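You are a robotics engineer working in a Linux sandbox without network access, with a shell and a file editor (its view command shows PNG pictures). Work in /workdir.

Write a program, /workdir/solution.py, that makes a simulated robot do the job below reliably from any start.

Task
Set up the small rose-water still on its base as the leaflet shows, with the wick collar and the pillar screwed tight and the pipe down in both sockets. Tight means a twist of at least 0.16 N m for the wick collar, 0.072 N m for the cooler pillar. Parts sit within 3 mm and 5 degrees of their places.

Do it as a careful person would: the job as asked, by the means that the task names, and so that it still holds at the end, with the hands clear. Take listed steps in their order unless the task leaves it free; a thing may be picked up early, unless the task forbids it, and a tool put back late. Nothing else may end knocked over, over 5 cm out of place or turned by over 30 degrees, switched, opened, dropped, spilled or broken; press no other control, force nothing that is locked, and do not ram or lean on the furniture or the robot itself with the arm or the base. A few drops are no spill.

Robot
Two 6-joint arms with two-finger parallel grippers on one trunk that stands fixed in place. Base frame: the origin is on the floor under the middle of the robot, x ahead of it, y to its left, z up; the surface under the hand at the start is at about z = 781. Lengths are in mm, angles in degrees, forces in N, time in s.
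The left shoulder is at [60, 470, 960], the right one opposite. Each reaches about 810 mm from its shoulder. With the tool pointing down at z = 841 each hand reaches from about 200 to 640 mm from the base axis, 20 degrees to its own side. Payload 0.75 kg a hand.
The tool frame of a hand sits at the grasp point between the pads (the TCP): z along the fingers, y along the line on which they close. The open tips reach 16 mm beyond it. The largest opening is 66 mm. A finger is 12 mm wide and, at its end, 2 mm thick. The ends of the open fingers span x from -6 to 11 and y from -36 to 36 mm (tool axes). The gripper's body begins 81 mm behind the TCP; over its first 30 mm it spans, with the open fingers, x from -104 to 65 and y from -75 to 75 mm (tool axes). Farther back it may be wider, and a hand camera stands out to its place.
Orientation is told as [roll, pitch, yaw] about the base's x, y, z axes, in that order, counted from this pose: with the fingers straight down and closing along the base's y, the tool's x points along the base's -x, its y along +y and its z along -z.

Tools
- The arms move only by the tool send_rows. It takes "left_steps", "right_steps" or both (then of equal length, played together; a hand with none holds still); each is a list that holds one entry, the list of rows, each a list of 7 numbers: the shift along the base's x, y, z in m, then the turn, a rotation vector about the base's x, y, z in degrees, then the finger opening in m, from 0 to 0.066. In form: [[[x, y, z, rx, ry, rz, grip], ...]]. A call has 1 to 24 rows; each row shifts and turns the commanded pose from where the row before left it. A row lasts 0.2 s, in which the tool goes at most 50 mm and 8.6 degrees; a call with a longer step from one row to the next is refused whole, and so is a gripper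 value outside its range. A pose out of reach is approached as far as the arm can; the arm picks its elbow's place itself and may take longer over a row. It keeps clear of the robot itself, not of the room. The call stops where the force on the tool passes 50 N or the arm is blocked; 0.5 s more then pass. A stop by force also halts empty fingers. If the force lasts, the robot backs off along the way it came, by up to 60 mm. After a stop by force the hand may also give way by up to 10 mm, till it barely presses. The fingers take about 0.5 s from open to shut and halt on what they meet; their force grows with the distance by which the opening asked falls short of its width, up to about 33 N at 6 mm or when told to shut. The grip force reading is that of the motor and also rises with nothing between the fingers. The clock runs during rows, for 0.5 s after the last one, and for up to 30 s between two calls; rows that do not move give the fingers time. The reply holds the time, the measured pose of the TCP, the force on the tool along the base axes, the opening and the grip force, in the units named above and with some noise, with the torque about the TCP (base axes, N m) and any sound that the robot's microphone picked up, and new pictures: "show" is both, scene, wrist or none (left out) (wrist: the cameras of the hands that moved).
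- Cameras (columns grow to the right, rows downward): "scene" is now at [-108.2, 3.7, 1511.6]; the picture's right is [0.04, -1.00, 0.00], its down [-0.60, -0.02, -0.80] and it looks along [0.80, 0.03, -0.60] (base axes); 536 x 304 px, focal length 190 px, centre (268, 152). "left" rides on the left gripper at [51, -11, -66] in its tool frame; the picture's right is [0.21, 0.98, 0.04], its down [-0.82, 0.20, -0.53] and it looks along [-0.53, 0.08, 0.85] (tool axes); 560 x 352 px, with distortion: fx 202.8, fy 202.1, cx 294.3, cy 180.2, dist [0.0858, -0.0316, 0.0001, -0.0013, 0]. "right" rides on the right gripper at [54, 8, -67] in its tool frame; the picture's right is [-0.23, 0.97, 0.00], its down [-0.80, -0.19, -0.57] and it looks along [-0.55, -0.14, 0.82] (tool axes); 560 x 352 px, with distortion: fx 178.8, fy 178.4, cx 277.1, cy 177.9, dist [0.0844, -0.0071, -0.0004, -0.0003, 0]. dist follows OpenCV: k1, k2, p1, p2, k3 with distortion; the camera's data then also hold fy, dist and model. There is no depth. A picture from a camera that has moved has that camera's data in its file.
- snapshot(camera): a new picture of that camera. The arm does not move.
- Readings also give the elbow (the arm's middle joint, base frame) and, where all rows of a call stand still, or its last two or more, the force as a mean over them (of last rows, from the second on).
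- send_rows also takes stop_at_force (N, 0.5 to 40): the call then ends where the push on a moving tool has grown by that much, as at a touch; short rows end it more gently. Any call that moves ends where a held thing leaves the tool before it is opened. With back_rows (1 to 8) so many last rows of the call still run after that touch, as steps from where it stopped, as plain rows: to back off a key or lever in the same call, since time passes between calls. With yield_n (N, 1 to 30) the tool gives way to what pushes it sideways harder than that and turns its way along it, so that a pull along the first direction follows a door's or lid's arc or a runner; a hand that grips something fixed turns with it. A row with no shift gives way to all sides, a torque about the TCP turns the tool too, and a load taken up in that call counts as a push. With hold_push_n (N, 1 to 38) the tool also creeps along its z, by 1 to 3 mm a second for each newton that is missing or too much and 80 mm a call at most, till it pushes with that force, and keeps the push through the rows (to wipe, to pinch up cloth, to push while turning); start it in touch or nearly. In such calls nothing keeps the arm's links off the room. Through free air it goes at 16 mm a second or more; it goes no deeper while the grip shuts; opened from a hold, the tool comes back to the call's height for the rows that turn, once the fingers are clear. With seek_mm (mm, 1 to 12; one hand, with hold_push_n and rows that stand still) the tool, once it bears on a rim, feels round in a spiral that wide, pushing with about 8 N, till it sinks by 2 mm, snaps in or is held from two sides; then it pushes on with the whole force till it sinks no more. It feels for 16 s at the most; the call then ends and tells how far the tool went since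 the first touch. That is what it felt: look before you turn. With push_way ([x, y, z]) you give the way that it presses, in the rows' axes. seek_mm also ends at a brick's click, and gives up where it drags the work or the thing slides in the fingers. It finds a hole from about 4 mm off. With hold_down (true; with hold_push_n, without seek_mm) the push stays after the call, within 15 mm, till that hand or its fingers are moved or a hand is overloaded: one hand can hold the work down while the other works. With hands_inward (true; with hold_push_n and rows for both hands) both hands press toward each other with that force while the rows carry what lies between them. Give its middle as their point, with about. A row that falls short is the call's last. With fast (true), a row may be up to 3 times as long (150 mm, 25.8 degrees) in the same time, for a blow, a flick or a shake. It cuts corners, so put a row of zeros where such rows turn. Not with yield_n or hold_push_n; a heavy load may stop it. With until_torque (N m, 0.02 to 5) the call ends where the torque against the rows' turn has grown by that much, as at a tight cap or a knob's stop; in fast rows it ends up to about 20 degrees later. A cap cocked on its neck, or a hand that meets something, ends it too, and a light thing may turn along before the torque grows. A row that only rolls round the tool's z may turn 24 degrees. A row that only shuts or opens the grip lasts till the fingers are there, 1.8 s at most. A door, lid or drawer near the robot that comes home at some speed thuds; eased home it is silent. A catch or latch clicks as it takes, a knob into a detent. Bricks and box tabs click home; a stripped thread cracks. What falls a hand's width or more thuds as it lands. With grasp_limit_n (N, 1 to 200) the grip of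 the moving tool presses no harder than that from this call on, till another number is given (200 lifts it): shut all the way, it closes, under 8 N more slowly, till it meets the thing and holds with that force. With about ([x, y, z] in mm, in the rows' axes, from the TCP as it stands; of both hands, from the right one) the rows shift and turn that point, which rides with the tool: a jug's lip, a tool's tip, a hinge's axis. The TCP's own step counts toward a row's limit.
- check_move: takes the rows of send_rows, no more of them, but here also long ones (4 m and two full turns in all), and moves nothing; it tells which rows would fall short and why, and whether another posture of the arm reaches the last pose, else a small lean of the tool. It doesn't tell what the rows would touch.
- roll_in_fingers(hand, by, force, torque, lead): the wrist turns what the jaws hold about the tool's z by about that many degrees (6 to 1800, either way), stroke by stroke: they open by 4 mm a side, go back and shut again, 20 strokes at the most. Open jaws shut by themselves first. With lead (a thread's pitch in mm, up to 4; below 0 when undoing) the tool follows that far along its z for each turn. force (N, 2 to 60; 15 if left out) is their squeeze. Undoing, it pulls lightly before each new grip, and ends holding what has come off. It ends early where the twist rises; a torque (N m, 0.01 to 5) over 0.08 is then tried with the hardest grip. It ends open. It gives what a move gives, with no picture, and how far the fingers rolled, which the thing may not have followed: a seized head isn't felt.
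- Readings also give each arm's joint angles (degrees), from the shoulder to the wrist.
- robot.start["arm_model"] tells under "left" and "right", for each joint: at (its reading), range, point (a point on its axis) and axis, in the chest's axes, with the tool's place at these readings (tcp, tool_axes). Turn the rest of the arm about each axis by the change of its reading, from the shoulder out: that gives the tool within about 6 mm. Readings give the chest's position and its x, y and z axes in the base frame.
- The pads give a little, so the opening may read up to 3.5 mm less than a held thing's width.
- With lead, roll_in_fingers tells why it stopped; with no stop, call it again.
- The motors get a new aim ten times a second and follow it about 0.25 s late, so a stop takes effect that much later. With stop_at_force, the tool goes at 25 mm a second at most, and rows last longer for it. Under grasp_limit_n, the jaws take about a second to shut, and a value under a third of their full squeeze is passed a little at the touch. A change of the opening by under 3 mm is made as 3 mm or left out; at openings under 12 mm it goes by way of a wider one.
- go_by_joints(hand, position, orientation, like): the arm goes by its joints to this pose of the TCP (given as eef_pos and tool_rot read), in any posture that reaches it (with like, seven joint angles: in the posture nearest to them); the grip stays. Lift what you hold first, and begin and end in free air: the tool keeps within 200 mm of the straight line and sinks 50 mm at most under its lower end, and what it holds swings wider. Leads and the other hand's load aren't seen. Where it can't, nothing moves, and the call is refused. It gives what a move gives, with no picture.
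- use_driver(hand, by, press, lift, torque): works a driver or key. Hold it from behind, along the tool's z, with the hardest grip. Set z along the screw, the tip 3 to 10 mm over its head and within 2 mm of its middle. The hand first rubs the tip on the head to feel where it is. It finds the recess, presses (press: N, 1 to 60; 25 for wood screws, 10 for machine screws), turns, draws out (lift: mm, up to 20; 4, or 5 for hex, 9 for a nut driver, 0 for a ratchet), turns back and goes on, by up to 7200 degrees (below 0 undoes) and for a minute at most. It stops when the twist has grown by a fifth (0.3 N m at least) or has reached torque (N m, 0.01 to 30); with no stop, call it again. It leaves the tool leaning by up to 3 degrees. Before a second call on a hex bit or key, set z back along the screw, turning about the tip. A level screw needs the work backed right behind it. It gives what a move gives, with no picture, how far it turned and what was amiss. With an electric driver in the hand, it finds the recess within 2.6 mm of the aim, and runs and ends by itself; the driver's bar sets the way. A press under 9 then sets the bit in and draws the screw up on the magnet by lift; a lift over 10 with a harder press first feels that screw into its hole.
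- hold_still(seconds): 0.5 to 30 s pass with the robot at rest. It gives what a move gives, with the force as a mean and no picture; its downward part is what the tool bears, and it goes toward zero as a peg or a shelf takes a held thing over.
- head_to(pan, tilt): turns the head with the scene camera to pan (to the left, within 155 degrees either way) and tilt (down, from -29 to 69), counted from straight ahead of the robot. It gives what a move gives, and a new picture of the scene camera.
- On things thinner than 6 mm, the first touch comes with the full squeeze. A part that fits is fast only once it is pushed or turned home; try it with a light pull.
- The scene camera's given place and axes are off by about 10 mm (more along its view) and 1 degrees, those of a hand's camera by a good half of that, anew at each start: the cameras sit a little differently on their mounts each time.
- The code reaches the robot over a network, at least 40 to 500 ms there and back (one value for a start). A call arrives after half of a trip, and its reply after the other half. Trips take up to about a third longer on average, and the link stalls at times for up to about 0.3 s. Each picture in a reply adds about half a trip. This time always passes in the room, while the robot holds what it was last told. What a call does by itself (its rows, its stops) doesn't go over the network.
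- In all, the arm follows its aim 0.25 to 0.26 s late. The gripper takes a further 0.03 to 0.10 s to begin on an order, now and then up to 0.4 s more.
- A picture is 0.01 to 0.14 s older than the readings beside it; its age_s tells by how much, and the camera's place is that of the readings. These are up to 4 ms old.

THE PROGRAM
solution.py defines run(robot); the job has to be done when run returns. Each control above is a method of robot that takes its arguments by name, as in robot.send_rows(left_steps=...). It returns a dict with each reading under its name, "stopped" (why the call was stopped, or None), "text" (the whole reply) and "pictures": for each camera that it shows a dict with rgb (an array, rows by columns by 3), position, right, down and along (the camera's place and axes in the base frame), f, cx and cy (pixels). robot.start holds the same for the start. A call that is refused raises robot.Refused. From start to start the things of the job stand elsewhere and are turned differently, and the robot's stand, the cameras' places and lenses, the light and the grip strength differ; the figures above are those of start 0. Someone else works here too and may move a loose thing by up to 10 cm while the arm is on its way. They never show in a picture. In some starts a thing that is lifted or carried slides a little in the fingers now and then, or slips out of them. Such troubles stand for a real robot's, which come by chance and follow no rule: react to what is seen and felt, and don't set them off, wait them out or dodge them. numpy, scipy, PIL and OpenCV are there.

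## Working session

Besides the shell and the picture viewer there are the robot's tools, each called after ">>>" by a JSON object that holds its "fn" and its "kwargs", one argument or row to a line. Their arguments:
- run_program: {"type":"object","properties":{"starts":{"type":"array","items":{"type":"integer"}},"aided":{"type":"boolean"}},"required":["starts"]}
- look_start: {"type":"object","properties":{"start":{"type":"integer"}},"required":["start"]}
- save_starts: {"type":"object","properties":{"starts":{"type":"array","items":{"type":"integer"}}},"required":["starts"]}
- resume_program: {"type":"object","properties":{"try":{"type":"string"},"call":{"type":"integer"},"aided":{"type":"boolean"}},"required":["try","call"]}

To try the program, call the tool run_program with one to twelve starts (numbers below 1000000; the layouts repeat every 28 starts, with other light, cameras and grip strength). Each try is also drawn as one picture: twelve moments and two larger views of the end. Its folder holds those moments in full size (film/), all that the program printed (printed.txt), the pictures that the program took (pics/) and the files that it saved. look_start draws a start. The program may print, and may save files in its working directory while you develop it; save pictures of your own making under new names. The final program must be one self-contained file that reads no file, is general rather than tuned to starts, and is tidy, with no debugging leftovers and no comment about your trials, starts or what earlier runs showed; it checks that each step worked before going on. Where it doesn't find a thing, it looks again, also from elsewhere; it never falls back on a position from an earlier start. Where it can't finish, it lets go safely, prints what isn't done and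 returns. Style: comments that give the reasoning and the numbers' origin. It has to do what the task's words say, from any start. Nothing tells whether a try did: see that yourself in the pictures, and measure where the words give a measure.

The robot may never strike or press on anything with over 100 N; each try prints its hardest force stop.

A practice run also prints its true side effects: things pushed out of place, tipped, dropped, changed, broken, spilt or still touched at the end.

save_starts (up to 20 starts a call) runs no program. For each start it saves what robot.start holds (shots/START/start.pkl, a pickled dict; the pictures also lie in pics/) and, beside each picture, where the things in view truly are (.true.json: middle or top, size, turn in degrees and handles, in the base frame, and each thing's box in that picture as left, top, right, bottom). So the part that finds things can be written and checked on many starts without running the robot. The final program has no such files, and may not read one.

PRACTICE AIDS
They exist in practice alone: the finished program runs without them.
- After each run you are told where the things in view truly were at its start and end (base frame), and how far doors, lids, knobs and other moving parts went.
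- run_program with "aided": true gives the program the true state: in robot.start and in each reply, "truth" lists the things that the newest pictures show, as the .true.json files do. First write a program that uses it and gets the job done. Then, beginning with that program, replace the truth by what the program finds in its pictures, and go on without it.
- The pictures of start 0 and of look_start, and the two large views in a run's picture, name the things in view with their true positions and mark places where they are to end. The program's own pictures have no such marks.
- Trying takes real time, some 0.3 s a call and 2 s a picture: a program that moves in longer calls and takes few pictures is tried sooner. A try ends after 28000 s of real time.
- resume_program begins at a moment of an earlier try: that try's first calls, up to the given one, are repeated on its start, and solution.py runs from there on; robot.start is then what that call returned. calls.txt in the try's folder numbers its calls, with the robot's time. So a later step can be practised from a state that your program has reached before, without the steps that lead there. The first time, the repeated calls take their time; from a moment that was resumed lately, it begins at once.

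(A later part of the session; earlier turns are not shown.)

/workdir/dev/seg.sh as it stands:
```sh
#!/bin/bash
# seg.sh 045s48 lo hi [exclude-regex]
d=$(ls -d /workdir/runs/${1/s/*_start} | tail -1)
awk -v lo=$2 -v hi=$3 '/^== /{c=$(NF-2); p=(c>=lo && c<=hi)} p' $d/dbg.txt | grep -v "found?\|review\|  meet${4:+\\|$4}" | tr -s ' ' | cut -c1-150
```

```bash
cd /workdir && for d in runs/050_start125 runs/050_start128 runs/050_start130 runs/055_start226 runs/055_start228; do echo "== $d"; ls -la --time-style=full-iso $d/dbg.txt $d/solution.py $d/printed.txt; tail -3 $d/dbg.txt | cut -c1-200; grep -c . $d/dbg.txt; done; for d in runs/05[015]_start*; do echo -n "$d "; tail -1 $d/calls.txt 2>/dev/null| cut -c1-100; echo; done | grep .
```

```text
== runs/050_start125
-rw-r--r-- 1 agent agent  45783 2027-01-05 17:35:26.706121753 +0000 runs/050_start125/dbg.txt
-rw-r--r-- 1 agent agent    815 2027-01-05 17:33:22.986117231 +0000 runs/050_start125/printed.txt
-rw-r--r-- 1 agent agent 141575 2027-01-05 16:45:19.042011825 +0000 runs/050_start125/solution.py
   approach [-0.3  0.4  0.3  0.5  0.8  0.9] [-10.7, 9.8, -3.5]
   grip 15.2 17.7 32.6
   inhand pipe 0.59 209 [-1.1  0.2  0.3  0.3 -1.5  0.8]
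940
== runs/050_start128
-rw-r--r-- 1 agent agent  48075 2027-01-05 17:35:30.858121905 +0000 runs/050_start128/dbg.txt
-rw-r--r-- 1 agent agent   1195 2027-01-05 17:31:05.690112213 +0000 runs/050_start128/printed.txt
-rw-r--r-- 1 agent agent 141575 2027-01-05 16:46:43.413220070 +0000 runs/050_start128/solution.py
   down [ 0.3 -0.3] [-3.7, 3.4, 1.3]
   check base 0.64 754 [ 0.1  1.  -2.2 -0.2 -0.   0.4]
   check base 0.74 2710 [ 0.4 -0.2 -0.4 -0.   0.  -0.1]
984
== runs/050_start130
-rw-r--r-- 1 agent agent  48022 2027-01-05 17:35:29.274121847 +0000 runs/050_start130/dbg.txt
-rw-r--r-- 1 agent agent    986 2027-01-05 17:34:17.106119209 +0000 runs/050_start130/printed.txt
-rw-r--r-- 1 agent agent 141575 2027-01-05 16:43:42.052292969 +0000 runs/050_start130/solution.py
   inhand drum 0.4 818 [-0.   0.4 -0.5 -0.2 -0.2  0.3]
   check base 0.5 134 [-0.9  0.5 -0.3 -0.  -0.   1.2]
   bearer pillar [-0.  -0.1  0.   0.   0.   0. ]
938
== runs/055_start226
-rw-r--r-- 1 agent agent  58095 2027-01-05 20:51:16.942551215 +0000 runs/055_start226/dbg.txt
-rw-r--r-- 1 agent agent   1320 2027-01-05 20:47:23.410542679 +0000 runs/055_start226/printed.txt
-rw-r--r-- 1 agent agent 141818 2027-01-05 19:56:18.947357345 +0000 runs/055_start226/solution.py
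   check base 0.6 1646 [-1.8 -3.5 -1.7 -0.2  0.2 -0.5]
   check base 0.65 2420 [1.5 3.  0.8 0.1 0.1 0.8]
   sight pipe 0.54 1689 [ 0.8  2.4 -0.8 -0.9 -0.7  0.8]
1185
== runs/055_start228
-rw-r--r-- 1 agent agent  55242 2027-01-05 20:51:54.670552594 +0000 runs/055_start228/dbg.txt
-rw-r--r-- 1 agent agent   1058 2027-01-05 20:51:45.194552247 +0000 runs/055_start228/printed.txt
-rw-r--r-- 1 agent agent 141818 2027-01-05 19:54:58.875860507 +0000 runs/055_start228/solution.py
  meet 8.4 [363. 141. 932.] 27.0
  meet 12.9 [324. 137. 999.] 8.0
pipe 52.9 [('left', 17, 90), ('right', 17, 36)]
1121
runs/050_start121 1105 1983.4 s snapshot
runs/050_start122 1033 1793.2 s snapshot
runs/050_start123 1008 1751.7 s snapshot
runs/050_start124 1092 2082.0 s snapshot
runs/050_start125 
runs/050_start126 1098 1957.9 s snapshot
runs/050_start127 915 1663.2 s snapshot
runs/050_start128 
runs/050_start130 
runs/050_start132 1075 1879.6 s snapshot
runs/051_start209 1019 2021.0 s send_rows
runs/051_start212 1326 2662.4 s send_rows
runs/051_start213 1067 2287.2 s send_rows
runs/051_start215 1125 2059.8 s send_rows
runs/051_start217 1060 1970.0 s send_rows
runs/051_start218 1083 1847.0 s send_rows
runs/051_start219 1004 1951.4 s send_rows
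runs/051_start220 1016 1800.0 s send_rows
runs/051_start221 930 1539.7 s send_rows
runs/051_start222 1176 2015.3 s send_rows
runs/055_start224 971 1586.3 s snapshot
runs/055_start225 908 1433.3 s snapshot
runs/055_start226 
runs/055_start227 1075 2075.0 s snapshot
runs/055_start228 
runs/055_start229 1010 1741.4 s snapshot
runs/055_start230 907 1581.5 s snapshot
runs/055_start231 1040 1636.4 s snapshot
runs/055_start232 1013 1947.3 s snapshot
runs/055_start234 311 693.9 s snapshot
```

```bash
cd /workdir && cat src/i_handling.py
```

```text
# ======================================================================================
# Handling the parts
# ======================================================================================

SHIFTED = 16.0       # by so many mm or degrees a load may move in the fingers before the plan for it is void


class Handler:
    def __init__(self, rig, scene):
        self.rig, self.scene, self.arms = rig, scene, list(rig.arms.values())
        self.doubted = set()       # things that have been missed once

    def travel(self, arm, goal):
        """Go by a free way to a pose of the tool, or to a posture."""
        q = arm.joints_for(goal).clip(*JOINT_RANGE) if goal.ndim == 2 else goal
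        if np.abs(q - arm.wanted).max() > 0.1:
            stations, room = Room(self.scene, arm).route(q)
            path = arm.sweep(stations, (0.7 if arm.load else 0.9) * max(room, 0.3))
            arm.trim *= 0.3
            arm.follow(path, PAD / 2 if goal.ndim == 2 else None, rest=1)
            if arm.adrift:
                arm.anchor(arm.aim)

    def park(self, arm):
        """Take an arm out of the other's way. A load is swung aside about the shoulder, so that it keeps its tilt."""
        if not arm.load:
            self.travel(arm, PARKED)
        elif arm.q[0] > 15:
            q = arm.joints_for(moved(arm.tool, np.linspace(0, 240, 13)[:, None] * (UP + 0.5 * inward(arm, arm.tool))))
            q[:, 0] = 10
            self.travel(arm, q[np.argmax(within_limits(q) * Room(self.scene, arm).clearance(q, hand_and_load(arm), 35))])

    def go_to_see(self, arm, points, axis, views):
        for q in lookouts(self.scene, arm, points, axis, [view.eye for view in views])[::8]:     # neighbours are much alike
            with suppress(NoPlan):
                return self.travel(arm, q)
        raise NoPlan(f"the {arm.hand} hand has no place to look from")

    def check(self, thing, view):
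        """See a thing where this hand's camera has it, and make sure that it is still there."""
        before = thing.frame
        held = any(thing.goes_with(arm) for arm in self.arms)
        lean = 2.5 if held or before[2, 2] < 0.99 else 0.2
        yaw = 0 if thing.shape.round else 1.5
        spread = np.array([2, 2, 1.5, lean, lean, yaw])
        share, length = match(thing, [view], spread, spread * [5, 5, 3, 4, 4, 3], self.scene.others(thing),
                              axes=before[:3, :3])
        dbg("   check", thing.name, round(share, 2), round(length), difference(thing.frame, before).round(1))
        if share < (0.6 if held else 0.9) * SURE:
            thing.frame = before
            if length > 60 + thing.shape.radius:       # a glimpse of a large thing proves nothing
                raise Failure(f"the {thing.name} is not where it was")

    def check_others(self, thing, views):
        """A neighbour that has been moved may now be in the way. One that is just hard to see raises only one alarm."""
        for other in set(self.scene.others(thing)) - self.doubted:
            if norm(other.middle - thing.middle) < 250 and not self.scene.covered(other) and self.scene.gone(other, views):
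                self.doubted.add(other)
                raise Failure(f"the {other.name} seems to have moved")

    def check_load(self, arm, view):
        """See how the load sits in the fingers. It can slide along the pads, and pivot between them."""
        thing, before = arm.load, arm.load.local
        for reach in ([5, 1, 6, 3, 12, 3], [10, 2, 15, 8, 50, 8]):
            share, length = match(thing, [view], [1.0, 0.4, 1.0, 1, 2.5, 1], reach, self.scene.others(thing), arm.pinch,
                                  arm.tool[:3, :3])
            dbg("   inhand", thing.name, round(share, 2), round(length), difference(thing.local, before).round(1))
            if share > SURE:
                break
            thing.local = before
        arm.unsure |= share <= SURE or norm(difference(thing.local, before)) > 4

    def reach(self, arm, thing, hold, width, rise):
        """Put the open fingers round a thing."""
        arm.opening = min(width + SLACK + 6, FULL_OPENING)
        self.travel(arm, stand_off(thing.frame @ hold, rise=rise))
        view = self.rig.snapshot(arm.hand)
        if rise and self.scene.turn_over(thing, [view]):
            raise Failure(f"the {thing.name} lies the other way round")
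        # What rides on the other hand's load is seen with that as one piece.
        piece = thing.root if thing.goes_with(arm.other) else thing
        if piece is not thing.root:
            self.check(thing.root, view)
        self.check(piece, view)
        if rise:
            self.check_others(thing, [view])
        arm.opening = min(width + SLACK, FULL_OPENING)
        arm.glide(stand_off(thing.frame @ hold, 28, rise))
        self.check(piece, self.rig.snapshot(arm.hand))
        for distance in (16, 8, 3, 0, 0, 0):
            arm.glide(stand_off(thing.frame @ hold, distance, rise), 4)
            miss = norm(difference(arm.tool, thing.frame @ hold)[:3])
            if arm.reading("contact_force")[2] > 12 and arm.tool[2, 3] > (thing.frame @ hold)[2, 3] + 1:
                # A fingertip has come down on something. That will do if the thing is between the pads.
                dbg("FAIL touch", miss)
                arm.glide(moved(arm.tool, UP), focus=None)
                if miss > 8:
                    raise Failure(f"something is in the way at the {thing.name}")
                break
            if miss < 1.5:
                break
        dbg("   approach", difference(arm.tool, thing.frame @ hold).round(1), arm.reading("contact_force"))

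    def shut(self, arm, thing, width, squeeze=200):
        arm.grip(0, grasp_limit_n=float(min(squeeze, 200)))
        dbg("   grip", arm.gap, round(width, 1), arm.reading("grip_force"))
        if not 0.6 * width - 1 < arm.gap < width + 4:
            raise Failure(f"the fingers have missed the {thing.name}")

    def grasp(self, arm, thing, hold, width, rise=0.5):
        self.reach(arm, thing, hold, width, rise)
        self.shut(arm, thing, width)
        thing.ride_on(arm)
        thing.local[1, 3] -= (thing.local @ hold)[1, 3]       # the pads centre it
        arm.load, arm.load_width, arm.unsure = thing, arm.gap, False

    def lift(self, arm, height):
        """If the shoulder stalls under the load, that is first drawn nearer, on the side where there is room."""
        start = arm.tool
        for _ in range(4):
            arm.glide(moved(start, height * UP), 5, focus=None)
            if burden(arm.q, arm.load):
                self.rig.play({arm: [arm.aim]}, rest=10)       # near its limit it rises by only a degree a second
            if arm.tool[2, 3] > start[2, 3] + height / 3 or arm.load.name not in MASSES:
                return
            dbg("FAIL stall")
            tools = moved(start, 4 * UP + 35 * about(2, [0, -25, 25, -45, 45]) @ inward(arm, start))
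            room = Room(self.scene, arm).clearance(arm.joints_for(moved(tools, 11 * UP)), hand_and_load(arm), 8)
            arm.glide(start, focus=None)
            start = tools[room.argmax()]
            arm.glide(start, 3, focus=None)
        raise Failure(f"the {arm.load.name} does not come up")

    def release(self, arm, rise=0.5):
        thing, opening = arm.load, max(arm.opening, arm.gap + SLACK * (arm.opening == 0))
        if thing:
            arm.glide(arm.tool, focus=None)        # a strained arm would spring as it lets go
            arm.load = None
            if thing.carrier is arm:
                thing.ride_on(None)
            if thing.name == "pipe":
                # It rocks as the pads come off, so for a moment they stay near enough to catch it. Then they open
                # wide if there is room, since the lightest brush on their way out would leave it leaning.
                arm.grip(arm.gap + 4)
                opening += 20 * (Room(self.scene, arm, thing).clearance(arm.q, tool_balls(opening + 20)) > 5)
        arm.grip(opening)
        arm.glide(stand_off(arm.tool, rise=rise), 6, focus=None)

    def fetch(self, thing, put):
        """Get the thing into a hand, in a hold for which put(holds, room) gives a low cost."""
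        hands = plan_passage(self.scene, self.arms, thing, put)
        arm, hold, width = hands[0]
        self.park(arm.other)
        if not arm.load:
            self.grasp(arm, thing, hold, width)
            self.lift(arm, 40 + SEATS[thing.name].depth / 2 * (self.scene.misfit(thing.name)[0] < 10))
            self.check_load(arm, self.rig.snapshot(arm.hand))
        for (giver, planned, _), (arm, hold, width) in zip(hands, hands[1:]):
            if norm(difference(giver.hold, planned)) > SHIFTED:
                return self.fetch(thing, put)
            frame, _ = meeting_place(self.scene, thing, [(giver, giver.hold, giver.gap), (arm, hold, width)],
                                     allowed_lean(thing))
            self.carry(giver, frame)
            self.grasp(arm, thing, hold, width, rise=0)
            self.release(giver, rise=0)
            self.park(giver)
            self.check_load(arm, self.rig.snapshot(arm.hand))
        return arm

    def carry(self, arm, frame):
        hold = arm.hold
        self.travel(arm, frame @ hold)
        self.check_load(arm, self.rig.snapshot(arm.hand))
        if arm.unsure and not arm.other.load:
            self.sight_load(arm, [])
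        if norm(difference(arm.hold, hold)) > SHIFTED:
            raise Failure(f"the {arm.load.name} has shifted in the fingers")

    def sight_seat(self, arm):
        """One picture shows both the load and its seat, so the arm's own errors drop out."""
        view = self.rig.snapshot(arm.hand)
        self.check_load(arm, view)
        self.check(self.scene.things[SEATS[arm.load.name].parent].root, view)
        for bearer in self.scene.bearers(arm.load):
            if bearer is not bearer.root:
                before = bearer.frame  # dbg
                fit(bearer, [view], [1, 1, 0.3, 0, 0, 0, 0], self.scene.others(bearer))
                dbg("   bearer", bearer.name, difference(bearer.frame, before).round(1))

    def add_view(self, arm, views, stack):
        """Pictures are lined up by the stack of parts that they all show, so the arm's own errors drop out."""
        latest, before = self.rig.snapshot(arm.hand), stack.frame
        self.check(stack, latest)
        for view in views:
            view.frame = stack.frame @ inverse(before) @ view.frame
        views.append(copy(latest))

    def side_view(self, arm, views, points):
        """A hand sees little of its own load and of what lies under it, so the other hand looks."""
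        self.go_to_see(arm.other, points, UP, views or [arm.view])
        self.add_view(arm.other, views, self.scene.things["base"])

    def sight_load(self, arm, views):
        """Add to these views till they show, from three sides or more, how a load lies in the fingers. Tells if they do."""
        thing, before, pinch = arm.load, arm.load.frame, arm.load.scale * arm.pinch
        share = length = 0
        while len(views) < 5 and merit(share, length) < 200:
            self.side_view(arm, views, thing.at(RANDOM.choice(thing.shape.skin, 24)))
            if len(views) > 2:
                thing.frame = before
                share, length = match_load(arm, views, self.scene.others(thing))
                dbg("   sight", thing.name, round(share, 2), round(length), difference(thing.frame @ pose(pinch), before @ pose(pinch)).round(1))
                if share < SURE:
                    thing.frame = before
        self.park(arm.other)
        # The two arms disagree by up to 3 mm about where a point is. Only what is beyond that has slid in the fingers.
        shift = np.clip((before - thing.frame)[:3] @ [*pinch, 1], -3, 3)
        for seen in (thing, self.scene.things["base"], *views):
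            seen.frame = moved(seen.frame, shift)
        arm.unsure = False
        truth(self, arm)  # dbg
        return share >= SURE

    def spot(self, arm):
        """Measure the gap between a load and its seat with the other hand's camera."""
        scene, thing, hold, tips, views = self.scene, arm.load, arm.hold, SEATS[arm.load.name].tips, []
        for _ in range(2):
            self.side_view(arm, views, thing.at((tips[:, None] + about(2, BEARINGS[::4]) @ [9, 0, -8]).reshape(-1, 3)))
        if not self.sight_load(arm, views) or norm(difference(arm.hold, hold)) > 1.5 * SHIFTED:
            raise Failure(f"the {thing.name} has shifted in the fingers")
        for view in views:
            view.focus = thing.at(tips - 8 * UP)
        for piece in (thing, *scene.bearers(thing)):
            b = piece.frame  # dbg
            fit(piece, views, [1, 1, 1, 0, 0, 0, 0], scene.others(piece), tolerance=2)
            dbg("   near", piece.name, np.round(fit(piece, views, [0] * 7, scene.others(piece)), 2), difference(piece.frame, b).round(1))
        dbg("   spot", [round(norm(v.eye - thing.middle)) for v in views], "off", difference(inverse(scene.seat(thing.name)) @ thing.frame @ pose(thing.scale * thing.shape.middle), pose(thing.scale * thing.shape.middle)).round(1))

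    def legs_are_in(self, arm):
        """The pipe would fall if it were let go with a leg on or beside its socket, 14 mm or more from home."""
        pipe = arm.load
        return self.sight_load(arm, []) and norm(transform(pipe.frame - self.scene.seat("pipe"), SEATS["pipe"].tips)).max() < 11

    def pivoted(self, arm):
        """A load that is caught far from the pads turns between them at 3 N, which is not felt. Returns the angle."""
        thing, before = arm.load, arm.load.local
        fit(thing, [self.rig.snapshot(arm.hand)], [0.2, 0.1, 0.2, 0.3, 4, 0, 0], self.scene.others(thing), arm.pinch,
            arm.tool[:3, :3], tolerance=5)
        angle = norm(difference(thing.local, before)[3:])
        dbg("   pivot", difference(thing.local, before).round(1))
        if angle < 1.2:       # within the fit's own scatter
            thing.local, angle = before, 0.0
        return angle

    def lower(self, arm, seat, depth, axis, floor=0.5):
        """Line the load up just above the mouth of its seat and let it down, as far as `floor` at the most.
        Returns how high it stays. seat() gives the seat's frame, which may be in the other hand and give way."""
        thing, lead, aside = arm.load, self.scene.scale * SEATS[arm.load.name].lead, np.zeros(3)

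        def go_to(height):
            arm.glide(moved(seat(), aside + height * axis) @ arm.hold, 2.5, focus=thing.local[:3] @ [*lead, 1])

        def off():
            """How the load lies beside the seat's axis, and how high along it."""
            shift = (thing.frame - seat())[:3] @ [*lead, 1] - aside
            return shift - shift @ axis * axis, shift @ axis

        for height in (8, 5, 3.5, 2.5, 2, 2, 1.5, 1.5):
            go_to(min(depth + height, off()[1]))
            dbg("   above", height, np.round([norm(off()[0]), off()[1] - depth], 1), angle_between(thing.frame[:3, 2], seat()[:3, 2]).round(1), arm.reading("contact_force"))
            if off()[1] < depth + 3.5 and norm(off()[0]) < 0.7:
                break
        truth(self, arm)  # dbg
        # The trim adds up what each step falls short, so a hindered load is pressed by some 4 N more each time.
        trim, stalls, turned = arm.trim, 0, 0.0
        for _ in range(60):
            before = off()[1]
            stride = 2.5 if before > depth - 8 else 6 if thing.shape.round else 4
            go_to(before - (1.5 if stalls else np.clip(before / 3, 2, stride)))
            angle = 0.0 if thing.shape.round else self.pivoted(arm)
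            beside, height = off()
            turned, entered = turned + angle, height < depth - 4
            stalls, pressed = stalls + 1 if before - height < 0.5 else 0, arm.reading("contact_force")[2] > 9
            # It is levering the hand aside, or itself out of the fingers.
            jammed = (pressed and norm(beside) > 3 or turned > (9 if entered else 3.5)) and height > 4.5
            dbg("   down", np.round([norm(beside), height], 1), arm.reading("contact_force"))
            if angle and entered and not jammed:
                aside, stalls = aside + beside, 0       # by now the load itself tells best where its seat is
            if before < floor + 2 or height < floor or stalls > (1 if pressed else 5) or jammed:
                break
        arm.trim = trim
        return np.inf if jammed else height

    def insert(self, arm, bearing):
        """Put the load into its seat, turned by `bearing`; a screwed part goes as far as the start of its thread."""
        scene, thing, seat = self.scene, arm.load, SEATS[arm.load.name]
        depth = scene.scale * (seat.depth - seat.thread)

        def above(height, aside=(0, 0)):
            return scene.seat(thing.name) @ pose([*aside, scene.scale * seat.thread + height], about(2, bearing))

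        mouth = above(depth) @ pose(scene.scale * seat.lead)
        self.travel(arm, vantage(scene, arm, above(depth + 45) @ arm.hold, mouth))
        self.sight_seat(arm)
        self.travel(arm, above(depth + 35) @ arm.hold)
        for attempt, aside in enumerate(((0, 0), (0, 0), (1.2, 0), (-0.6, 1), (-0.6, -1))):
            for _ in range(3):
                goal = above(depth + 14) @ arm.hold
                arm.glide(goal, 7)
                self.sight_seat(arm)
                if norm(difference(above(depth + 14) @ arm.hold, goal)) < 4:
                    break
            if (attempt or arm.unsure or thing.name in SNUG) and not arm.other.load:
                self.spot(arm)
            floor = -7 if seat.thread else -1.5 if thing.name == "pipe" else 0.5       # a pipe that is let go high leans
            height = self.lower(arm, partial(above, 0, aside), depth, above(0)[:3, 2], floor)
            # A thread has to be felt. The drum's weight locks its eye on the pin wherever it is let go, so it is
            # left hanging only to be gripped anew. Any other part that is well in slides the rest of the way.
            if height < (max(4.5, depth - 8) if thing.name != "drum" else 3 if attempt < 2 else depth / 2):
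                if thing.name != "pipe" or self.legs_are_in(arm):
                    return
        raise Failure(f"the {thing.name} does not go into its seat")

    def verify(self, arm, thing):
        """See from two sides, or from more if in doubt, that a part stands in its seat. Returns its height over that."""
        scene, seat, views = self.scene, SEATS[thing.name], []
        parent, home = scene.things[seat.parent], pose(np.clip(scene.misfit(thing.name)[1], 0, seat.thread) * UP)
        yaw = 0 if thing.shape.round else 2
        spread, reach = [0.5, 0.5, 2, 1, 1, 0] if seat.thread else [1, 1, 1.5, 1.5, 1.5, yaw], [4, 4, 10, 8, 8, 3 * yaw]
        if thing.name == "pipe":       # with both legs in, it can only lean about the line through them
            spread, reach = [0.7, 0.7, 1.5, 6, 1.5, 2], [2, 2, 6, 9, 2, 2]
        thing.ride_on(None)
        while len(views) < 4:
            thing.frame = scene.seat(thing.name) @ home
            if views:
                self.go_to_see(arm, thing.at(RANDOM.choice(thing.shape.skin, 16)), thing.frame[:3, 2], views)
            self.add_view(arm, views, parent.root)
            thing.frame = scene.seat(thing.name) @ home
            if len(views) > 1:
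                share, length = match(thing, views, spread, reach, scene.others(thing), seat.lead, thing.frame[:3, :3])
                if thing.name == "basket":
                    share, _ = fit(Thing("basket knob", thing.frame, thing.scale), views, [1, 1, 1, 0, 0, 0, 0],
                                   scene.others(thing))
                beside, above, angle = scene.misfit(thing.name)
                dbg("   verify", thing.name, round(share, 2), round(length), np.round(scene.misfit(thing.name), 1))
                truth(self, None, thing)  # dbg
                # The task allows 3 mm and 5 degrees. A part that is caught on the rim of its seat is off by more.
                if share > PRESENT[thing.name] and length > 60 and beside < 3.5 and -4 < above < 3 + seat.thread and angle < 4.2:
                    if seat.thread:
                        thing.frame = scene.seat(thing.name) @ pose(np.clip(above, 0, seat.thread) * UP)
                    thing.ride_on(parent)
                    self.check_others(thing, views)
                    return above
        raise Failure(f"the {thing.name} does not sit right")

    def place(self, thing):
        """Bring a part to its seat from wherever it is. Returns the hand, which still holds it."""
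        seat, lift = self.scene.seat(thing.name), self.scene.scale * SEATS[thing.name].depth + 45
        bearings = np.arange(0.0, 360, 5) if thing.shape.round else np.zeros(1)
        if (thing.name not in HOLE_DEPTHS and not thing.carrier and norm(thing.middle[:2] - BETWEEN) > 150
                and min(direct_cost(self.scene, arm, thing, hold_for(seat, lift)) for arm in self.arms) > RELAY):
            self.relay(thing)
        for _ in range(4):       # if the part has turned in the fingers, it may have to change hands again
            arm = self.fetch(thing, hold_for(seat, lift))
            costs = tool_costs(Room(self.scene, arm), seat @ pose(rot=about(2, bearings)) @ arm.hold, arm.gap, lift)
            if not np.isfinite(costs).any():
                continue
            if thing.name == "pipe":
                hold, views = arm.hold, []
                self.travel(arm, moved(seat, lift * UP) @ hold)
                if not self.sight_load(arm, views):
                    raise Failure("it is not clear how the pipe lies in the fingers")
                self.scene.turn_pipe("pipe tip", views)       # only now both legs show in full
                if norm(difference(arm.hold, hold)) > SHIFTED:
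                    continue
            self.insert(arm, bearings[costs.argmin()])
            return arm
        raise Failure(f"the {thing.name} cannot be brought over its seat")

    def twist(self, arm, thing, angle, shift=(0, 0, 0)):
        """Turn the hand clockwise about a part, following its thread down, and shift it on the way.
        Returns the torque against the turn at its end."""
        frame = thing.frame
        start = inverse(frame) @ true_tool(arm.hand, arm.errors, arm.wanted)
        shares = np.linspace(0, 1, int(angle / 8) + 2)[1:]
        arm.trace(moved(frame @ swung(start, -angle * shares, SEATS[thing.name].pitch), np.outer(shares, shift)))
        lever = (arm.tool[:3, 3] - frame[:3, 3]) / 1000
        return (arm.reading("ft_torque") + np.cross(lever, arm.reading("contact_force"))) @ frame[:3, 2]

    def swing_back(self, arm, thing, hold, width, first, last):
        """Open the fingers and bring them round a part from one angle to another."""
        arm.grip(width + SLACK)
        arm.trace(thing.frame @ swung(hold, np.linspace(first, last, int(abs(last - first) / 8) + 2)))
        if thing.root.name == "base":       # it slides easily
            fit(thing.root, [self.rig.snapshot(arm.hand)], [2, 2, 0, 0, 0, 1.5, 0], self.scene.others(thing.root))
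        goal = thing.frame @ swung(hold, last)
        for _ in range(4):
            arm.glide(goal)
            if norm(difference(arm.tool, goal)[:3]) < 1.5:
                break

    def relay(self, thing):
        """Stand a part where both hands reach it, if there is such a spot."""
        if resting_places(self.scene, thing)[1].min(initial=np.inf) < 40:
            self.set_down(thing)

    def set_down(self, thing):
        """Put a part on a free spot, if possible upright and where both hands reach it."""
        frames, costs = resting_places(self.scene, thing)
        if not len(frames):
            raise Failure(f"there is no free spot for the {thing.name}")

        def costs_for(arm):
            return costs + tool_costs(Room(self.scene, arm, None, PARKED), frames @ arm.hold, arm.gap, 45)

        put = hold_for(frames[costs.argmin()], 45)
        arm = thing.carrier if thing.carrier in self.arms else self.fetch(thing, put)
        if not arm.other.load and costs_for(arm).min() > costs.min() + 50:
            with suppress(NoPlan):
                self.fetch(thing, put)
            arm = thing.carrier
        costs = costs_for(arm)
        if not np.isfinite(costs).any():
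            raise Failure(f"there is no room to set the {thing.name} down")
        self.park(arm.other)
        self.carry(arm, moved(frames[costs.argmin()], 45 * UP))
        self.lower(arm, lambda: frames[costs.argmin()], 10, UP)
        self.release(arm)
```

```bash
cd /workdir && cat src/j_job.py
```

```text
# ======================================================================================
# The job
# ======================================================================================

# Postures high over the table from which a hand's camera sees its half of it. They turn every joint, so
# that the calibration can tell the joints' errors apart, and they keep the two arms clear of each other.
SURVEY = np.array([[39, 24, 55, 18, 108, 85], [4, -26, 121, 36, 70, 49], [-12, -21, 129, 52, 67, 20],
                   [68, -24, 126, -38, 69, 116], [63, 10, 96, -50, 73, 91], [64, -8, 97, -17, 83, 36],
                   [58, -2, 101, -27, 63, 30], [35, 40, 30, -3, 111, -19], [-3, 27, 58, -1, 111, -94],
                   [-18, 0, 100, 20, 68, -104], [-10, -25, 110, 10, 85, -20]], float)
TRIES = 6       # for each step
MISHAPS = Failure, ValueError, IndexError       # the last two are how numpy tells of an empty search or a singular fit


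class Job(Handler):
    def __init__(self, robot):
        super().__init__(Rig(robot), Scene())
        self.turned, self.tight = {}, set()      # degrees by screwed part, and those that are tight
        self.base_drawn = self.burner_tried = False

    def explore(self):
        """Look over the table with both hands, calibrate the arms from those pictures, and find the things."""
        views = []
        for attempt in range(3):
            for q in SURVEY + attempt * np.array([-3, -2, -2, 0, 0, 15]):
                self.rig.play({arm: arm.aims(arm.sweep(q)) for arm in self.arms}, rest=1, show="wrist")
                views += self.rig.views()
            self.rig.call("head_to", pan=0, tilt=48)
            errors, landmarks, sightings = calibrate(views + self.rig.views())
            keep(self, views, errors, landmarks, sightings)  # dbg
            for arm in self.arms:
                arm.errors = errors[arm.hand]
                arm.anchor(PARKED)
            try:
                self.scene.explore(views, landmarks)
                return
            except Failure as failure:
                print(f"Looking again: {failure}.")
        raise Failure("the kit is not to be seen")

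    def take_stock(self, sought=None):
        """Look over the table anew with the empty hands, and find whatever is not where it was thought to be."""
        scene, views = self.scene, []
        for arm in (arm for arm in self.arms if not arm.load):
            arm.opening = FULL_OPENING
            postures = SURVEY + RANDOM.uniform(-1, 1, SURVEY.shape) * [8, 3, 3, 8, 5, 25]
            for q in postures[Room(scene, arm).clearance(postures, tool_balls(FULL_OPENING), 40) > 35]:
                with suppress(Failure):
                    self.travel(arm, q)
                    views.append(self.rig.snapshot(arm.hand))
            self.park(arm)
        scene.review(views, self.arms, sought)

    def recover(self, set_down):
        """After a mishap: draw the hands back, and put their loads down if asked."""
        for arm in self.arms:
            if arm.load and not arm.still_holds and arm.load.carrier is arm:
                arm.load.ride_on(None)
                self.scene.lost.add(arm.load)
            if arm.load and arm.load.carrier is not arm:
                arm.load = None
        for arm in sorted(self.arms, key=lambda arm: bool(arm.load)):
            with suppress(Failure):
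                if Room(self.scene, arm).clearance(arm.q, hand_and_load(arm)) < 20:
                    if arm.load:
                        self.lift(arm, -40 if arm is self.burner_holder else 40)
                    else:
                        self.release(arm, 0 if arm.other.load else 0.5)
            if arm.load:
                self.check_load(arm, self.rig.snapshot(arm.hand))
                arm.unsure = True
            self.park(arm)
        if set_down:
            self.free_hands()

    def free_hands(self, keep=None):
        # The burner comes last: it may need the other hand.
        for thing in reversed(self.scene.things.values()):
            if thing.carrier in self.arms and thing is not keep:
                self.set_down(thing)

    def draw_nearer(self, name):
        """Slide the bare base by the stretch of its brass rim that is nearest to its middle."""
        base = self.scene.things[name]
        start, goal, holds, plans = base.frame, nearer_place(self.scene), Holds(base), []
        for arm in self.arms:
            room = Room(self.scene, arm, base, PARKED)
            costs = holds.costs_at(room, start, 0) + holds.costs_at(room, goal, 0) + norm(holds.tools[:, :2, 3]) / 2
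            plans.append((costs.min(), arm, costs.argmin()))
        cost, arm, index = min(plans, key=lambda plan: plan[0])
        dbg("  base", difference(goal, start).round(), far_reach(base, start).round(), far_reach(base, goal).round(), round(cost, 1), arm.hand)
        if np.isfinite(cost) and far_reach(base, goal) < far_reach(base, start) - 8:
            self.reach(arm, base, holds.tools[index], holds.widths[index], 0.5)
            self.base_drawn = True
            arm.grip(0, grasp_limit_n=200.0)
            for _ in range(3):       # the soft arm falls short at first
                arm.glide(goal @ holds.tools[index], 3)
            base.frame = arm.tool @ inverse(holds.tools[index])
            base.frame = pose([*base.frame[:2, 3], start[2, 3]], about(2, heading(base.frame[:3, 0])))
            arm.glide(arm.tool, focus=None)
            self.release(arm)
            self.take_stock()
            dbg("  base", difference(base.frame, start).round(), far_reach(base, base.frame).round())
        self.base_drawn = True

    @property
    def burner_holder(self):
        """The hand that has the burner by the side of its tank, if any."""
        return next((arm for arm in self.arms if arm.load is self.scene.things["burner"] and arm.hold[2, 2] > -0.1), None)

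    def hold_up_burner(self, holder):
        """The burner spins freely in its well, and two hands have no room there. So it is held up for the screwing."""
        burner = self.scene.things["burner"]
        axial = pose((33 * burner.scale + 18) * UP, about(2, heading(holder.hold[:3, 2])) @ TOOL_DOWN)
        hands = [(holder.other, tool, 30) for tool in swung(axial, np.array([90.0, 180, -90]))]
        self.park(holder.other)
        self.carry(holder, meeting_place(self.scene, burner, [(holder, holder.hold, holder.gap), *hands], 30)[0])

    def seat_collar(self):
        scene, collar, burner = self.scene, self.scene.things["collar"], self.scene.things["burner"]
        holder = self.burner_holder
        if not holder:
            self.free_hands()
        costs = {arm: 0 if arm.load is collar else direct_cost(scene, arm, collar, hold_like(arm, 29, 0, 100))
                 for arm in self.arms}
        if holder and costs[holder.other] > RELAY:
            self.seat("burner")
        # The hand that screws is also the one that lifts the burner out and puts it back.
        arm = holder.other if holder else min(self.arms, key=lambda arm: min(costs[arm], RELAY) + direct_cost(
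            scene, arm, burner, hold_like(arm, 29, 0, 400)))
        if costs[arm] > RELAY:
            self.relay(collar)
        self.park(self.burner_holder or self.fetch(burner, hold_like(arm.other, 50, 105)))
        self.fetch(collar, hold_like(arm, 29, 0))
        self.hold_up_burner(arm.other)
        tools = self.scene.seat("collar") @ swung(moved(arm.hold, 5 * UP), BEARINGS)
        prices, spans = best_stroke(tool_costs(Room(self.scene, arm), tools, arm.gap, rise=0))
        if not np.isfinite(prices).any():
            raise Failure("the collar cannot be brought over the burner")
        self.insert(arm, BEARINGS[prices.argmin()])
        # The first stroke is made before letting go, so that the thread holds the collar.
        collar.ride_on(burner)
        self.twist(arm, collar, spans[prices.argmin()], -3 * collar.frame[:3, 2])
        self.turned["collar"] = spans[prices.argmin()]
        self.release(arm, rise=0)
        return arm

    def seat(self, name):
        thing = self.scene.things[name]
        lost = thing in self.scene.lost
        if lost or not thing.carrier and norm(self.scene.misfit(name)) < 15:     # after a mishap it may be home all the same
            place = self.scene.seat(name)[:3, 3]
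            self.scene.lost.discard(thing)
            with suppress(Failure):
                self.verify(min(self.arms, key=lambda arm: (bool(arm.load), norm(place - shoulder(arm.hand)))), thing)
            if lost and not self.scene.seated(name):
                self.scene.lost.add(thing)
                raise Failure(f"the {name} is nowhere to be seen")
        if not self.scene.seated(name):
            self.turned[name] = 0
            self.tight.discard(name)
            if name == "collar":
                arm = self.seat_collar()
            else:
                self.free_hands(keep=thing)
                arm = self.place(thing)
                self.release(arm)
            self.verify(arm, thing)
        self.burner_tried = True
        print("Seated the {}: {:.1f} mm aside, {:.1f} mm up, {:.1f} degrees off.".format(name, *self.scene.misfit(name)))

    def tighten(self, name):
        """Screw a part down stroke by stroke, till the twist that is asked for keeps showing. The pads slip
        soon beyond it, and so they spare the thread."""
        thing, seat = self.scene.things[name], SEATS[name]
        arms, rise = self.arms, 0.5
        if name == "collar":
            holder = self.burner_holder
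            if not holder or holder.q[0] < 15:
                holder = holder or self.fetch(thing.carrier, hold_like(None, 50, 105))
                self.hold_up_burner(holder)
            arms, rise = [holder.other], 0
        arm, hold, width, span = plan_strokes(self.scene, arms, thing, rise)
        if rise:
            self.park(arm.other)
        else:       # The thread would draw low fingertips onto the tank, and their rubbing would pass for tightness.
            hold = moved(hold, 3 * UP)
        self.reach(arm, thing, hold, width, rise)
        # Pads that slip for long walk off a part sideways, so the torque is read every 20 degrees. The reading holds
        # the joints' friction. A stroke with open fingers, and the early strokes, tell how much that is at each stop.
        stops = int(np.ceil(span / 20))
        step = span / stops
        idle = [[self.twist(arm, thing, step)] for _ in range(stops)]
        due = 360 * seat.thread / seat.pitch       # a thread takes from 0.7 to 1.2 times as many degrees
        last = max(1.5 * due, self.turned[name] + due / 2)
        stop, twists, squeeze, first = stops, [0.0] * 12, 22.0, thing.middle
        while name not in self.tight and self.turned[name] < last:
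            overdue = self.turned[name] > 1.25 * due
            resists = twists[-1] > 0.06 or overdue
            if stop == stops or resists:
                squeeze += 4 * (resists and twists[-1] < seat.torque + 0.06)
                self.swing_back(arm, thing, hold, width, -stop * step, -(stop % stops) * step)
                self.shut(arm, thing, width, squeeze)
                stop %= stops
            # Each stroke drags the base a little, so the hand leads it back.
            back = np.clip(first - thing.middle, -5, 5) * [1, 1, 0] * (thing.root.name == "base")
            torque = self.twist(arm, thing, step, back / stops)
            excess = torque - np.median(idle[stop])
            self.turned[name] += step
            thing.frame = thing.frame @ pose(-np.clip(self.scene.misfit(name)[1], 0, step * seat.pitch / 360) * UP)
            dbg("   stroke", round(self.turned[name]), round(torque, 3), round(excess, 3), squeeze, stop, back.round(1))
            truth(self, arm, thing)  # dbg
            if self.turned[name] < 0.65 * due:
                idle[stop].append(torque)
            else:
                twists = twists[1:] + [excess]
            # The reading scatters by 0.03 N m, so a few high ones have to show twice that on top, and as a thread may
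            # bind for a moment, the mean has to rise as well. The friction with open fingers alone may be off by
            # 0.15 N m; then the count has to agree too.
            felt = max(sorted(twists)[-3] - 0.06, np.median(twists[-8:]) - (0 if overdue else 0.02))
            if felt > seat.torque and np.mean(twists) > 0.05 and (overdue or len(idle[stop]) > 2):
                self.tight.add(name)
            stop += 1
        self.release(arm, rise)
        if self.verify(arm, thing) > 2.5 or name not in self.tight:
            self.tight.discard(name)
            raise Failure(f"the {name} has not come down tight")
        print(f"Tightened the {name}: {self.turned[name]:.0f} degrees, {sorted(twists)[-3]:.2f} N m.")

    def open_steps(self):
        """What is still to do, in the leaflet's order."""
        steps, base = [], self.scene.things.get("base")
        if base and far_reach(base, base.frame) > 20 and not (self.base_drawn or self.burner_tried):
            steps.append((self.draw_nearer, "base"))
        for name, seat in SEATS.items():
            if not base or not self.scene.seated(name):
                steps.append((self.seat, name))
            if seat.thread and name not in self.tight:
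                steps.append((self.tighten, name))
        if self.burner_tried:       # it is out of its well while the collar is screwed on
            steps.sort(key=lambda step: step[1] != "collar")
        return steps

    def work(self):
        self.explore()
        failures, troubled = Counter(), False
        while steps := self.open_steps():
            step, name = steps[0]
            try:
                mark(self, "recover" if troubled else step.__name__, name)  # dbg
                if troubled:
                    self.recover(set_down=failures[name] > 2 or all(arm.load for arm in self.arms))
                    self.take_stock(self.scene.things[name])
                else:
                    step(name)
                    self.scene.leeway = 0.0
                troubled = False
            except MISHAPS as failure:
                failures[name] += 1
                self.scene.leeway += 1.5 * isinstance(failure, NoPlan)
                if not isinstance(failure, Failure): dbg(__import__("traceback").format_exc())  # dbg
                dbg("FAIL", name, failure, self.rig.robot.n)
                if failures[name] >= TRIES:
                    raise
                print(f"Starting over with the {name}: {failure}.")
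                troubled = True


def run(robot):
    robot = Rec(robot)  # dbg
    job = Job(robot)
    try:
        job.work()
        for arm in job.arms:
            job.park(arm)
        print("The still is set up.")
    except MISHAPS as failure:
        for _ in range(3 * (job.scene.front is not None)):
            with suppress(*MISHAPS):
                job.recover(set_down=True)
                break
        print(f"Stopped: {failure}. Not done: "
              + (", ".join(f"{step.__name__} the {name}" for step, name in job.open_steps()) or "park the arms") + ".")
    report(job)  # dbg
```

```bash
cd /workdir && for d in runs/049_start* runs/050_start* runs/051_start* runs/055_start*; do a=$(stat -c %Y $d/solution.py); b=$(stat -c %Y $d/printed.txt); c=$(ls -t $d/pics | head -1); p=$(stat -c %Y $d/pics/$c); echo "$d start $(date -u -d @$a +%T) lastprint $(date -u -d @$b +%T) lastpic $(date -u -d @$p +%T) dur $((p-a)) npics $(ls $d/pics | wc -l)"; done
```

```text
runs/049_start111 start 15:14:37 lastprint 16:07:27 lastpic 00:00:00 dur -1799162077 npics 396
runs/049_start112 start 15:16:17 lastprint 16:08:31 lastpic 00:00:00 dur -1799162177 npics 404
runs/049_start113 start 15:16:18 lastprint 16:07:57 lastpic 00:00:00 dur -1799162178 npics 382
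runs/049_start114 start 15:14:39 lastprint 16:34:10 lastpic 00:00:00 dur -1799162079 npics 648
runs/049_start115 start 15:16:14 lastprint 16:25:19 lastpic 00:00:00 dur -1799162174 npics 418
runs/049_start116 start 15:16:15 lastprint 16:14:17 lastpic 00:00:00 dur -1799162175 npics 398
runs/049_start117 start 15:17:50 lastprint 16:16:38 lastpic 00:00:00 dur -1799162270 npics 432
runs/049_start118 start 15:17:50 lastprint 16:10:58 lastpic 00:00:00 dur -1799162270 npics 360
runs/049_start119 start 15:14:40 lastprint 16:13:52 lastpic 00:00:00 dur -1799162080 npics 430
runs/049_start120 start 15:14:40 lastprint 16:06:50 lastpic 00:00:00 dur -1799162080 npics 364
runs/050_start121 start 16:45:24 lastprint 17:32:59 lastpic 00:00:00 dur -1799167524 npics 486
runs/050_start122 start 16:43:39 lastprint 17:30:09 lastpic 00:00:00 dur -1799167419 npics 404
runs/050_start123 start 16:45:18 lastprint 17:31:54 lastpic 00:00:00 dur -1799167518 npics 394
runs/050_start124 start 16:45:28 lastprint 17:34:07 lastpic 00:00:00 dur -1799167528 npics 558
runs/050_start125 start 16:45:19 lastprint 17:33:22 lastpic 00:00:00 dur -1799167519 npics 564
runs/050_start126 start 16:43:44 lastprint 17:31:27 lastpic 00:00:00 dur -1799167424 npics 494
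runs/050_start127 start 16:43:42 lastprint 17:26:20 lastpic 00:00:00 dur -1799167422 npics 376
runs/050_start128 start 16:46:43 lastprint 17:31:05 lastpic 00:00:00 dur -1799167603 npics 514
runs/050_start130 start 16:43:42 lastprint 17:34:17 lastpic 00:00:00 dur -1799167422 npics 534
runs/050_start132 start 16:46:31 lastprint 17:33:32 lastpic 00:00:00 dur -1799167591 npics 470
runs/051_start209 start 17:41:24 lastprint 18:34:09 lastpic 00:00:00 dur -1799170884 npics 450
runs/051_start212 start 17:42:34 lastprint 18:54:21 lastpic 00:00:00 dur -1799170954 npics 586
runs/051_start213 start 17:42:43 lastprint 18:44:04 lastpic 00:00:00 dur -1799170963 npics 454
runs/051_start215 start 17:41:20 lastprint 18:34:13 lastpic 00:00:00 dur -1799170880 npics 612
runs/051_start217 start 17:41:28 lastprint 18:33:59 lastpic 00:00:00 dur -1799170888 npics 454
runs/051_start218 start 17:42:42 lastprint 18:34:32 lastpic 00:00:00 dur -1799170962 npics 472
runs/051_start219 start 17:41:24 lastprint 18:33:15 lastpic 00:00:00 dur -1799170884 npics 432
runs/051_start220 start 17:43:31 lastprint 18:30:10 lastpic 00:00:00 dur -1799171011 npics 410
runs/051_start221 start 17:43:37 lastprint 18:23:44 lastpic 00:00:00 dur -1799171017 npics 386
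runs/051_start222 start 17:42:42 lastprint 18:37:02 lastpic 00:00:00 dur -1799170962 npics 476
runs/055_start224 start 19:57:16 lastprint 20:36:49 lastpic 00:00:00 dur -1799179036 npics 414
runs/055_start225 start 19:54:58 lastprint 20:34:27 lastpic 00:00:00 dur -1799178898 npics 372
runs/055_start226 start 19:56:18 lastprint 20:47:23 lastpic 00:00:00 dur -1799178978 npics 662
runs/055_start227 start 19:57:12 lastprint 20:44:23 lastpic 00:00:00 dur -1799179032 npics 442
runs/055_start228 start 19:54:58 lastprint 20:51:45 lastpic 00:00:00 dur -1799178898 npics 690
runs/055_start229 start 19:56:19 lastprint 20:39:44 lastpic 00:00:00 dur -1799178979 npics 400
runs/055_start230 start 19:54:58 lastprint 20:38:01 lastpic 00:00:00 dur -1799178898 npics 378
runs/055_start231 start 19:54:51 lastprint 20:37:44 lastpic 00:00:00 dur -1799178891 npics 438
runs/055_start232 start 19:56:10 lastprint 20:43:15 lastpic 00:00:00 dur -1799178970 npics 416
runs/055_start234 start 19:56:18 lastprint 20:13:30 lastpic 00:00:00 dur -1799178978 npics 306
```

```bash
cd /workdir && dev/seg.sh 055s234 47 110 | cut -c1-200 | head -60; sed -n 46,86p runs/055_start234/calls.txt | cut -c1-160
```

```text
== seat collar call 47 t 115.2
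collar 4.2 [('right', 29, 20)]
 check collar 0.59 348 [ 0.7 -0.3 0.3 -0. 0. 0. ]
 gone? pillar 0.31 200
 check collar 0.66 392 [ 0.2 0.1 -0.2 -0. 0. -0. ]
 approach [ 0.6 0.2 0.1 -0.3 0.3 0.2] [-5.7, -4.2, 3.2]
 grip 29.1 29.1 32.7
FAIL collar the collar has slipped out of the fingers 58
== recover collar call 58 t 137.9
SOUND 84 thud, thud, thud
 find collar [0. 0. 0. 0. 0.06]
== seat collar call 106 t 220.5
 check base 0.85 1556 [-0.7 -0.2 -0.4 -0.1 -0. -0.1]
 check base 0.73 2404 [ 1.1 -0.3 0.8 -0. 0.2 0.5]
 verify collar 0.32 347 [ 4.6 -1.5 7.4]
 TRUE 110 collar dist-seat 1690.9 yaw 153 tilt 90/0
 check base 0.72 1782 [-0.8 0.4 -0.1 0. -0.1 -0.3]
 verify collar 0.24 587 [ 4.6 -2.6 5.9]
 TRUE 113 collar dist-seat 1690.9 yaw 153 tilt 90/0
 check base 0.68 1365 [-0.4 0.1 -0.1 0.1 0.1 0. ]
 verify collar 0.21 850 [ 2.2 13.6 7.4]
 TRUE 115 collar dist-seat 1690.9 yaw 153 tilt 90/0
FAIL collar the collar is nowhere to be seen 115
46 115.2 s send_rows
47 115.3 s snapshot
48 124.2 s send_rows
49 127.7 s send_rows
50 127.9 s snapshot
51 129.4 s send_rows
52 129.6 s snapshot
53 131.1 s send_rows
54 132.4 s send_rows
55 133.5 s send_rows
56 134.4 s send_rows
57 135.7 s send_rows
58 137.9 s send_rows
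59 141.7 s send_rows
60 142.7 s go_by_joints
61 146.4 s send_rows
62 146.6 s snapshot
63 149.9 s send_rows
64 150.2 s snapshot
65 152.3 s send_rows
66 152.4 s snapshot
67 156.3 s send_rows
68 156.5 s snapshot
69 159.4 s send_rows
70 159.6 s snapshot
71 161.9 s send_rows
72 162.1 s snapshot
73 164.3 s send_rows
74 164.5 s snapshot
75 167.6 s send_rows
76 167.8 s snapshot
77 171.2 s send_rows
78 171.4 s snapshot
79 174.5 s send_rows
80 174.7 s snapshot
81 179.1 s send_rows
82 179.3 s snapshot
83 181.2 s send_rows
84 184.6 s send_rows
85 187.3 s send_rows
86 188.2 s go_by_joints
```

```bash
cd /workdir/dev && cat t8.py; python3 t8.py 055s234 50 90 collar | cut -c1-200 | head -60
```

```text
from env import *
d=sys.argv[1]; L=load(rdir(d)); last=None
for i in range(int(sys.argv[2]),int(sys.argv[3])):
    n,a,r=L[i]; T={t['name']:t for t in r.get('truth') or []}
    s=' | '.join(f"{k} {np.array(T[TN[k]]['centre']).astype(int)} y{T[TN[k]]['yaw']:.0f} t{T[TN[k]]['tilt']}" for k in sys.argv[4].split(',') if TN[k] in T)
    if s!=last or r.get('heard'): print(i,r.get('time_s'),s,r.get('heard') or ''); last=s
50 None collar [ 407 -206  813] y19 t0 
57 135.7 collar [ 408 -206  813] y19 t0 
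58 137.9 collar [ 408 -207  822] y19 t1 
59 141.7 collar [ 360 -470 1122] y-47 t3 
60 142.7 collar [ 356 -473 1117] y-48 t2 
61 146.4 collar [ 355 -473 1117] y-48 t2 
67 156.3 collar [ 355 -473 1117] y-48 t3 
84 184.6 collar [   -9 -1204    18] y35 t90 thud, thud, thud
```

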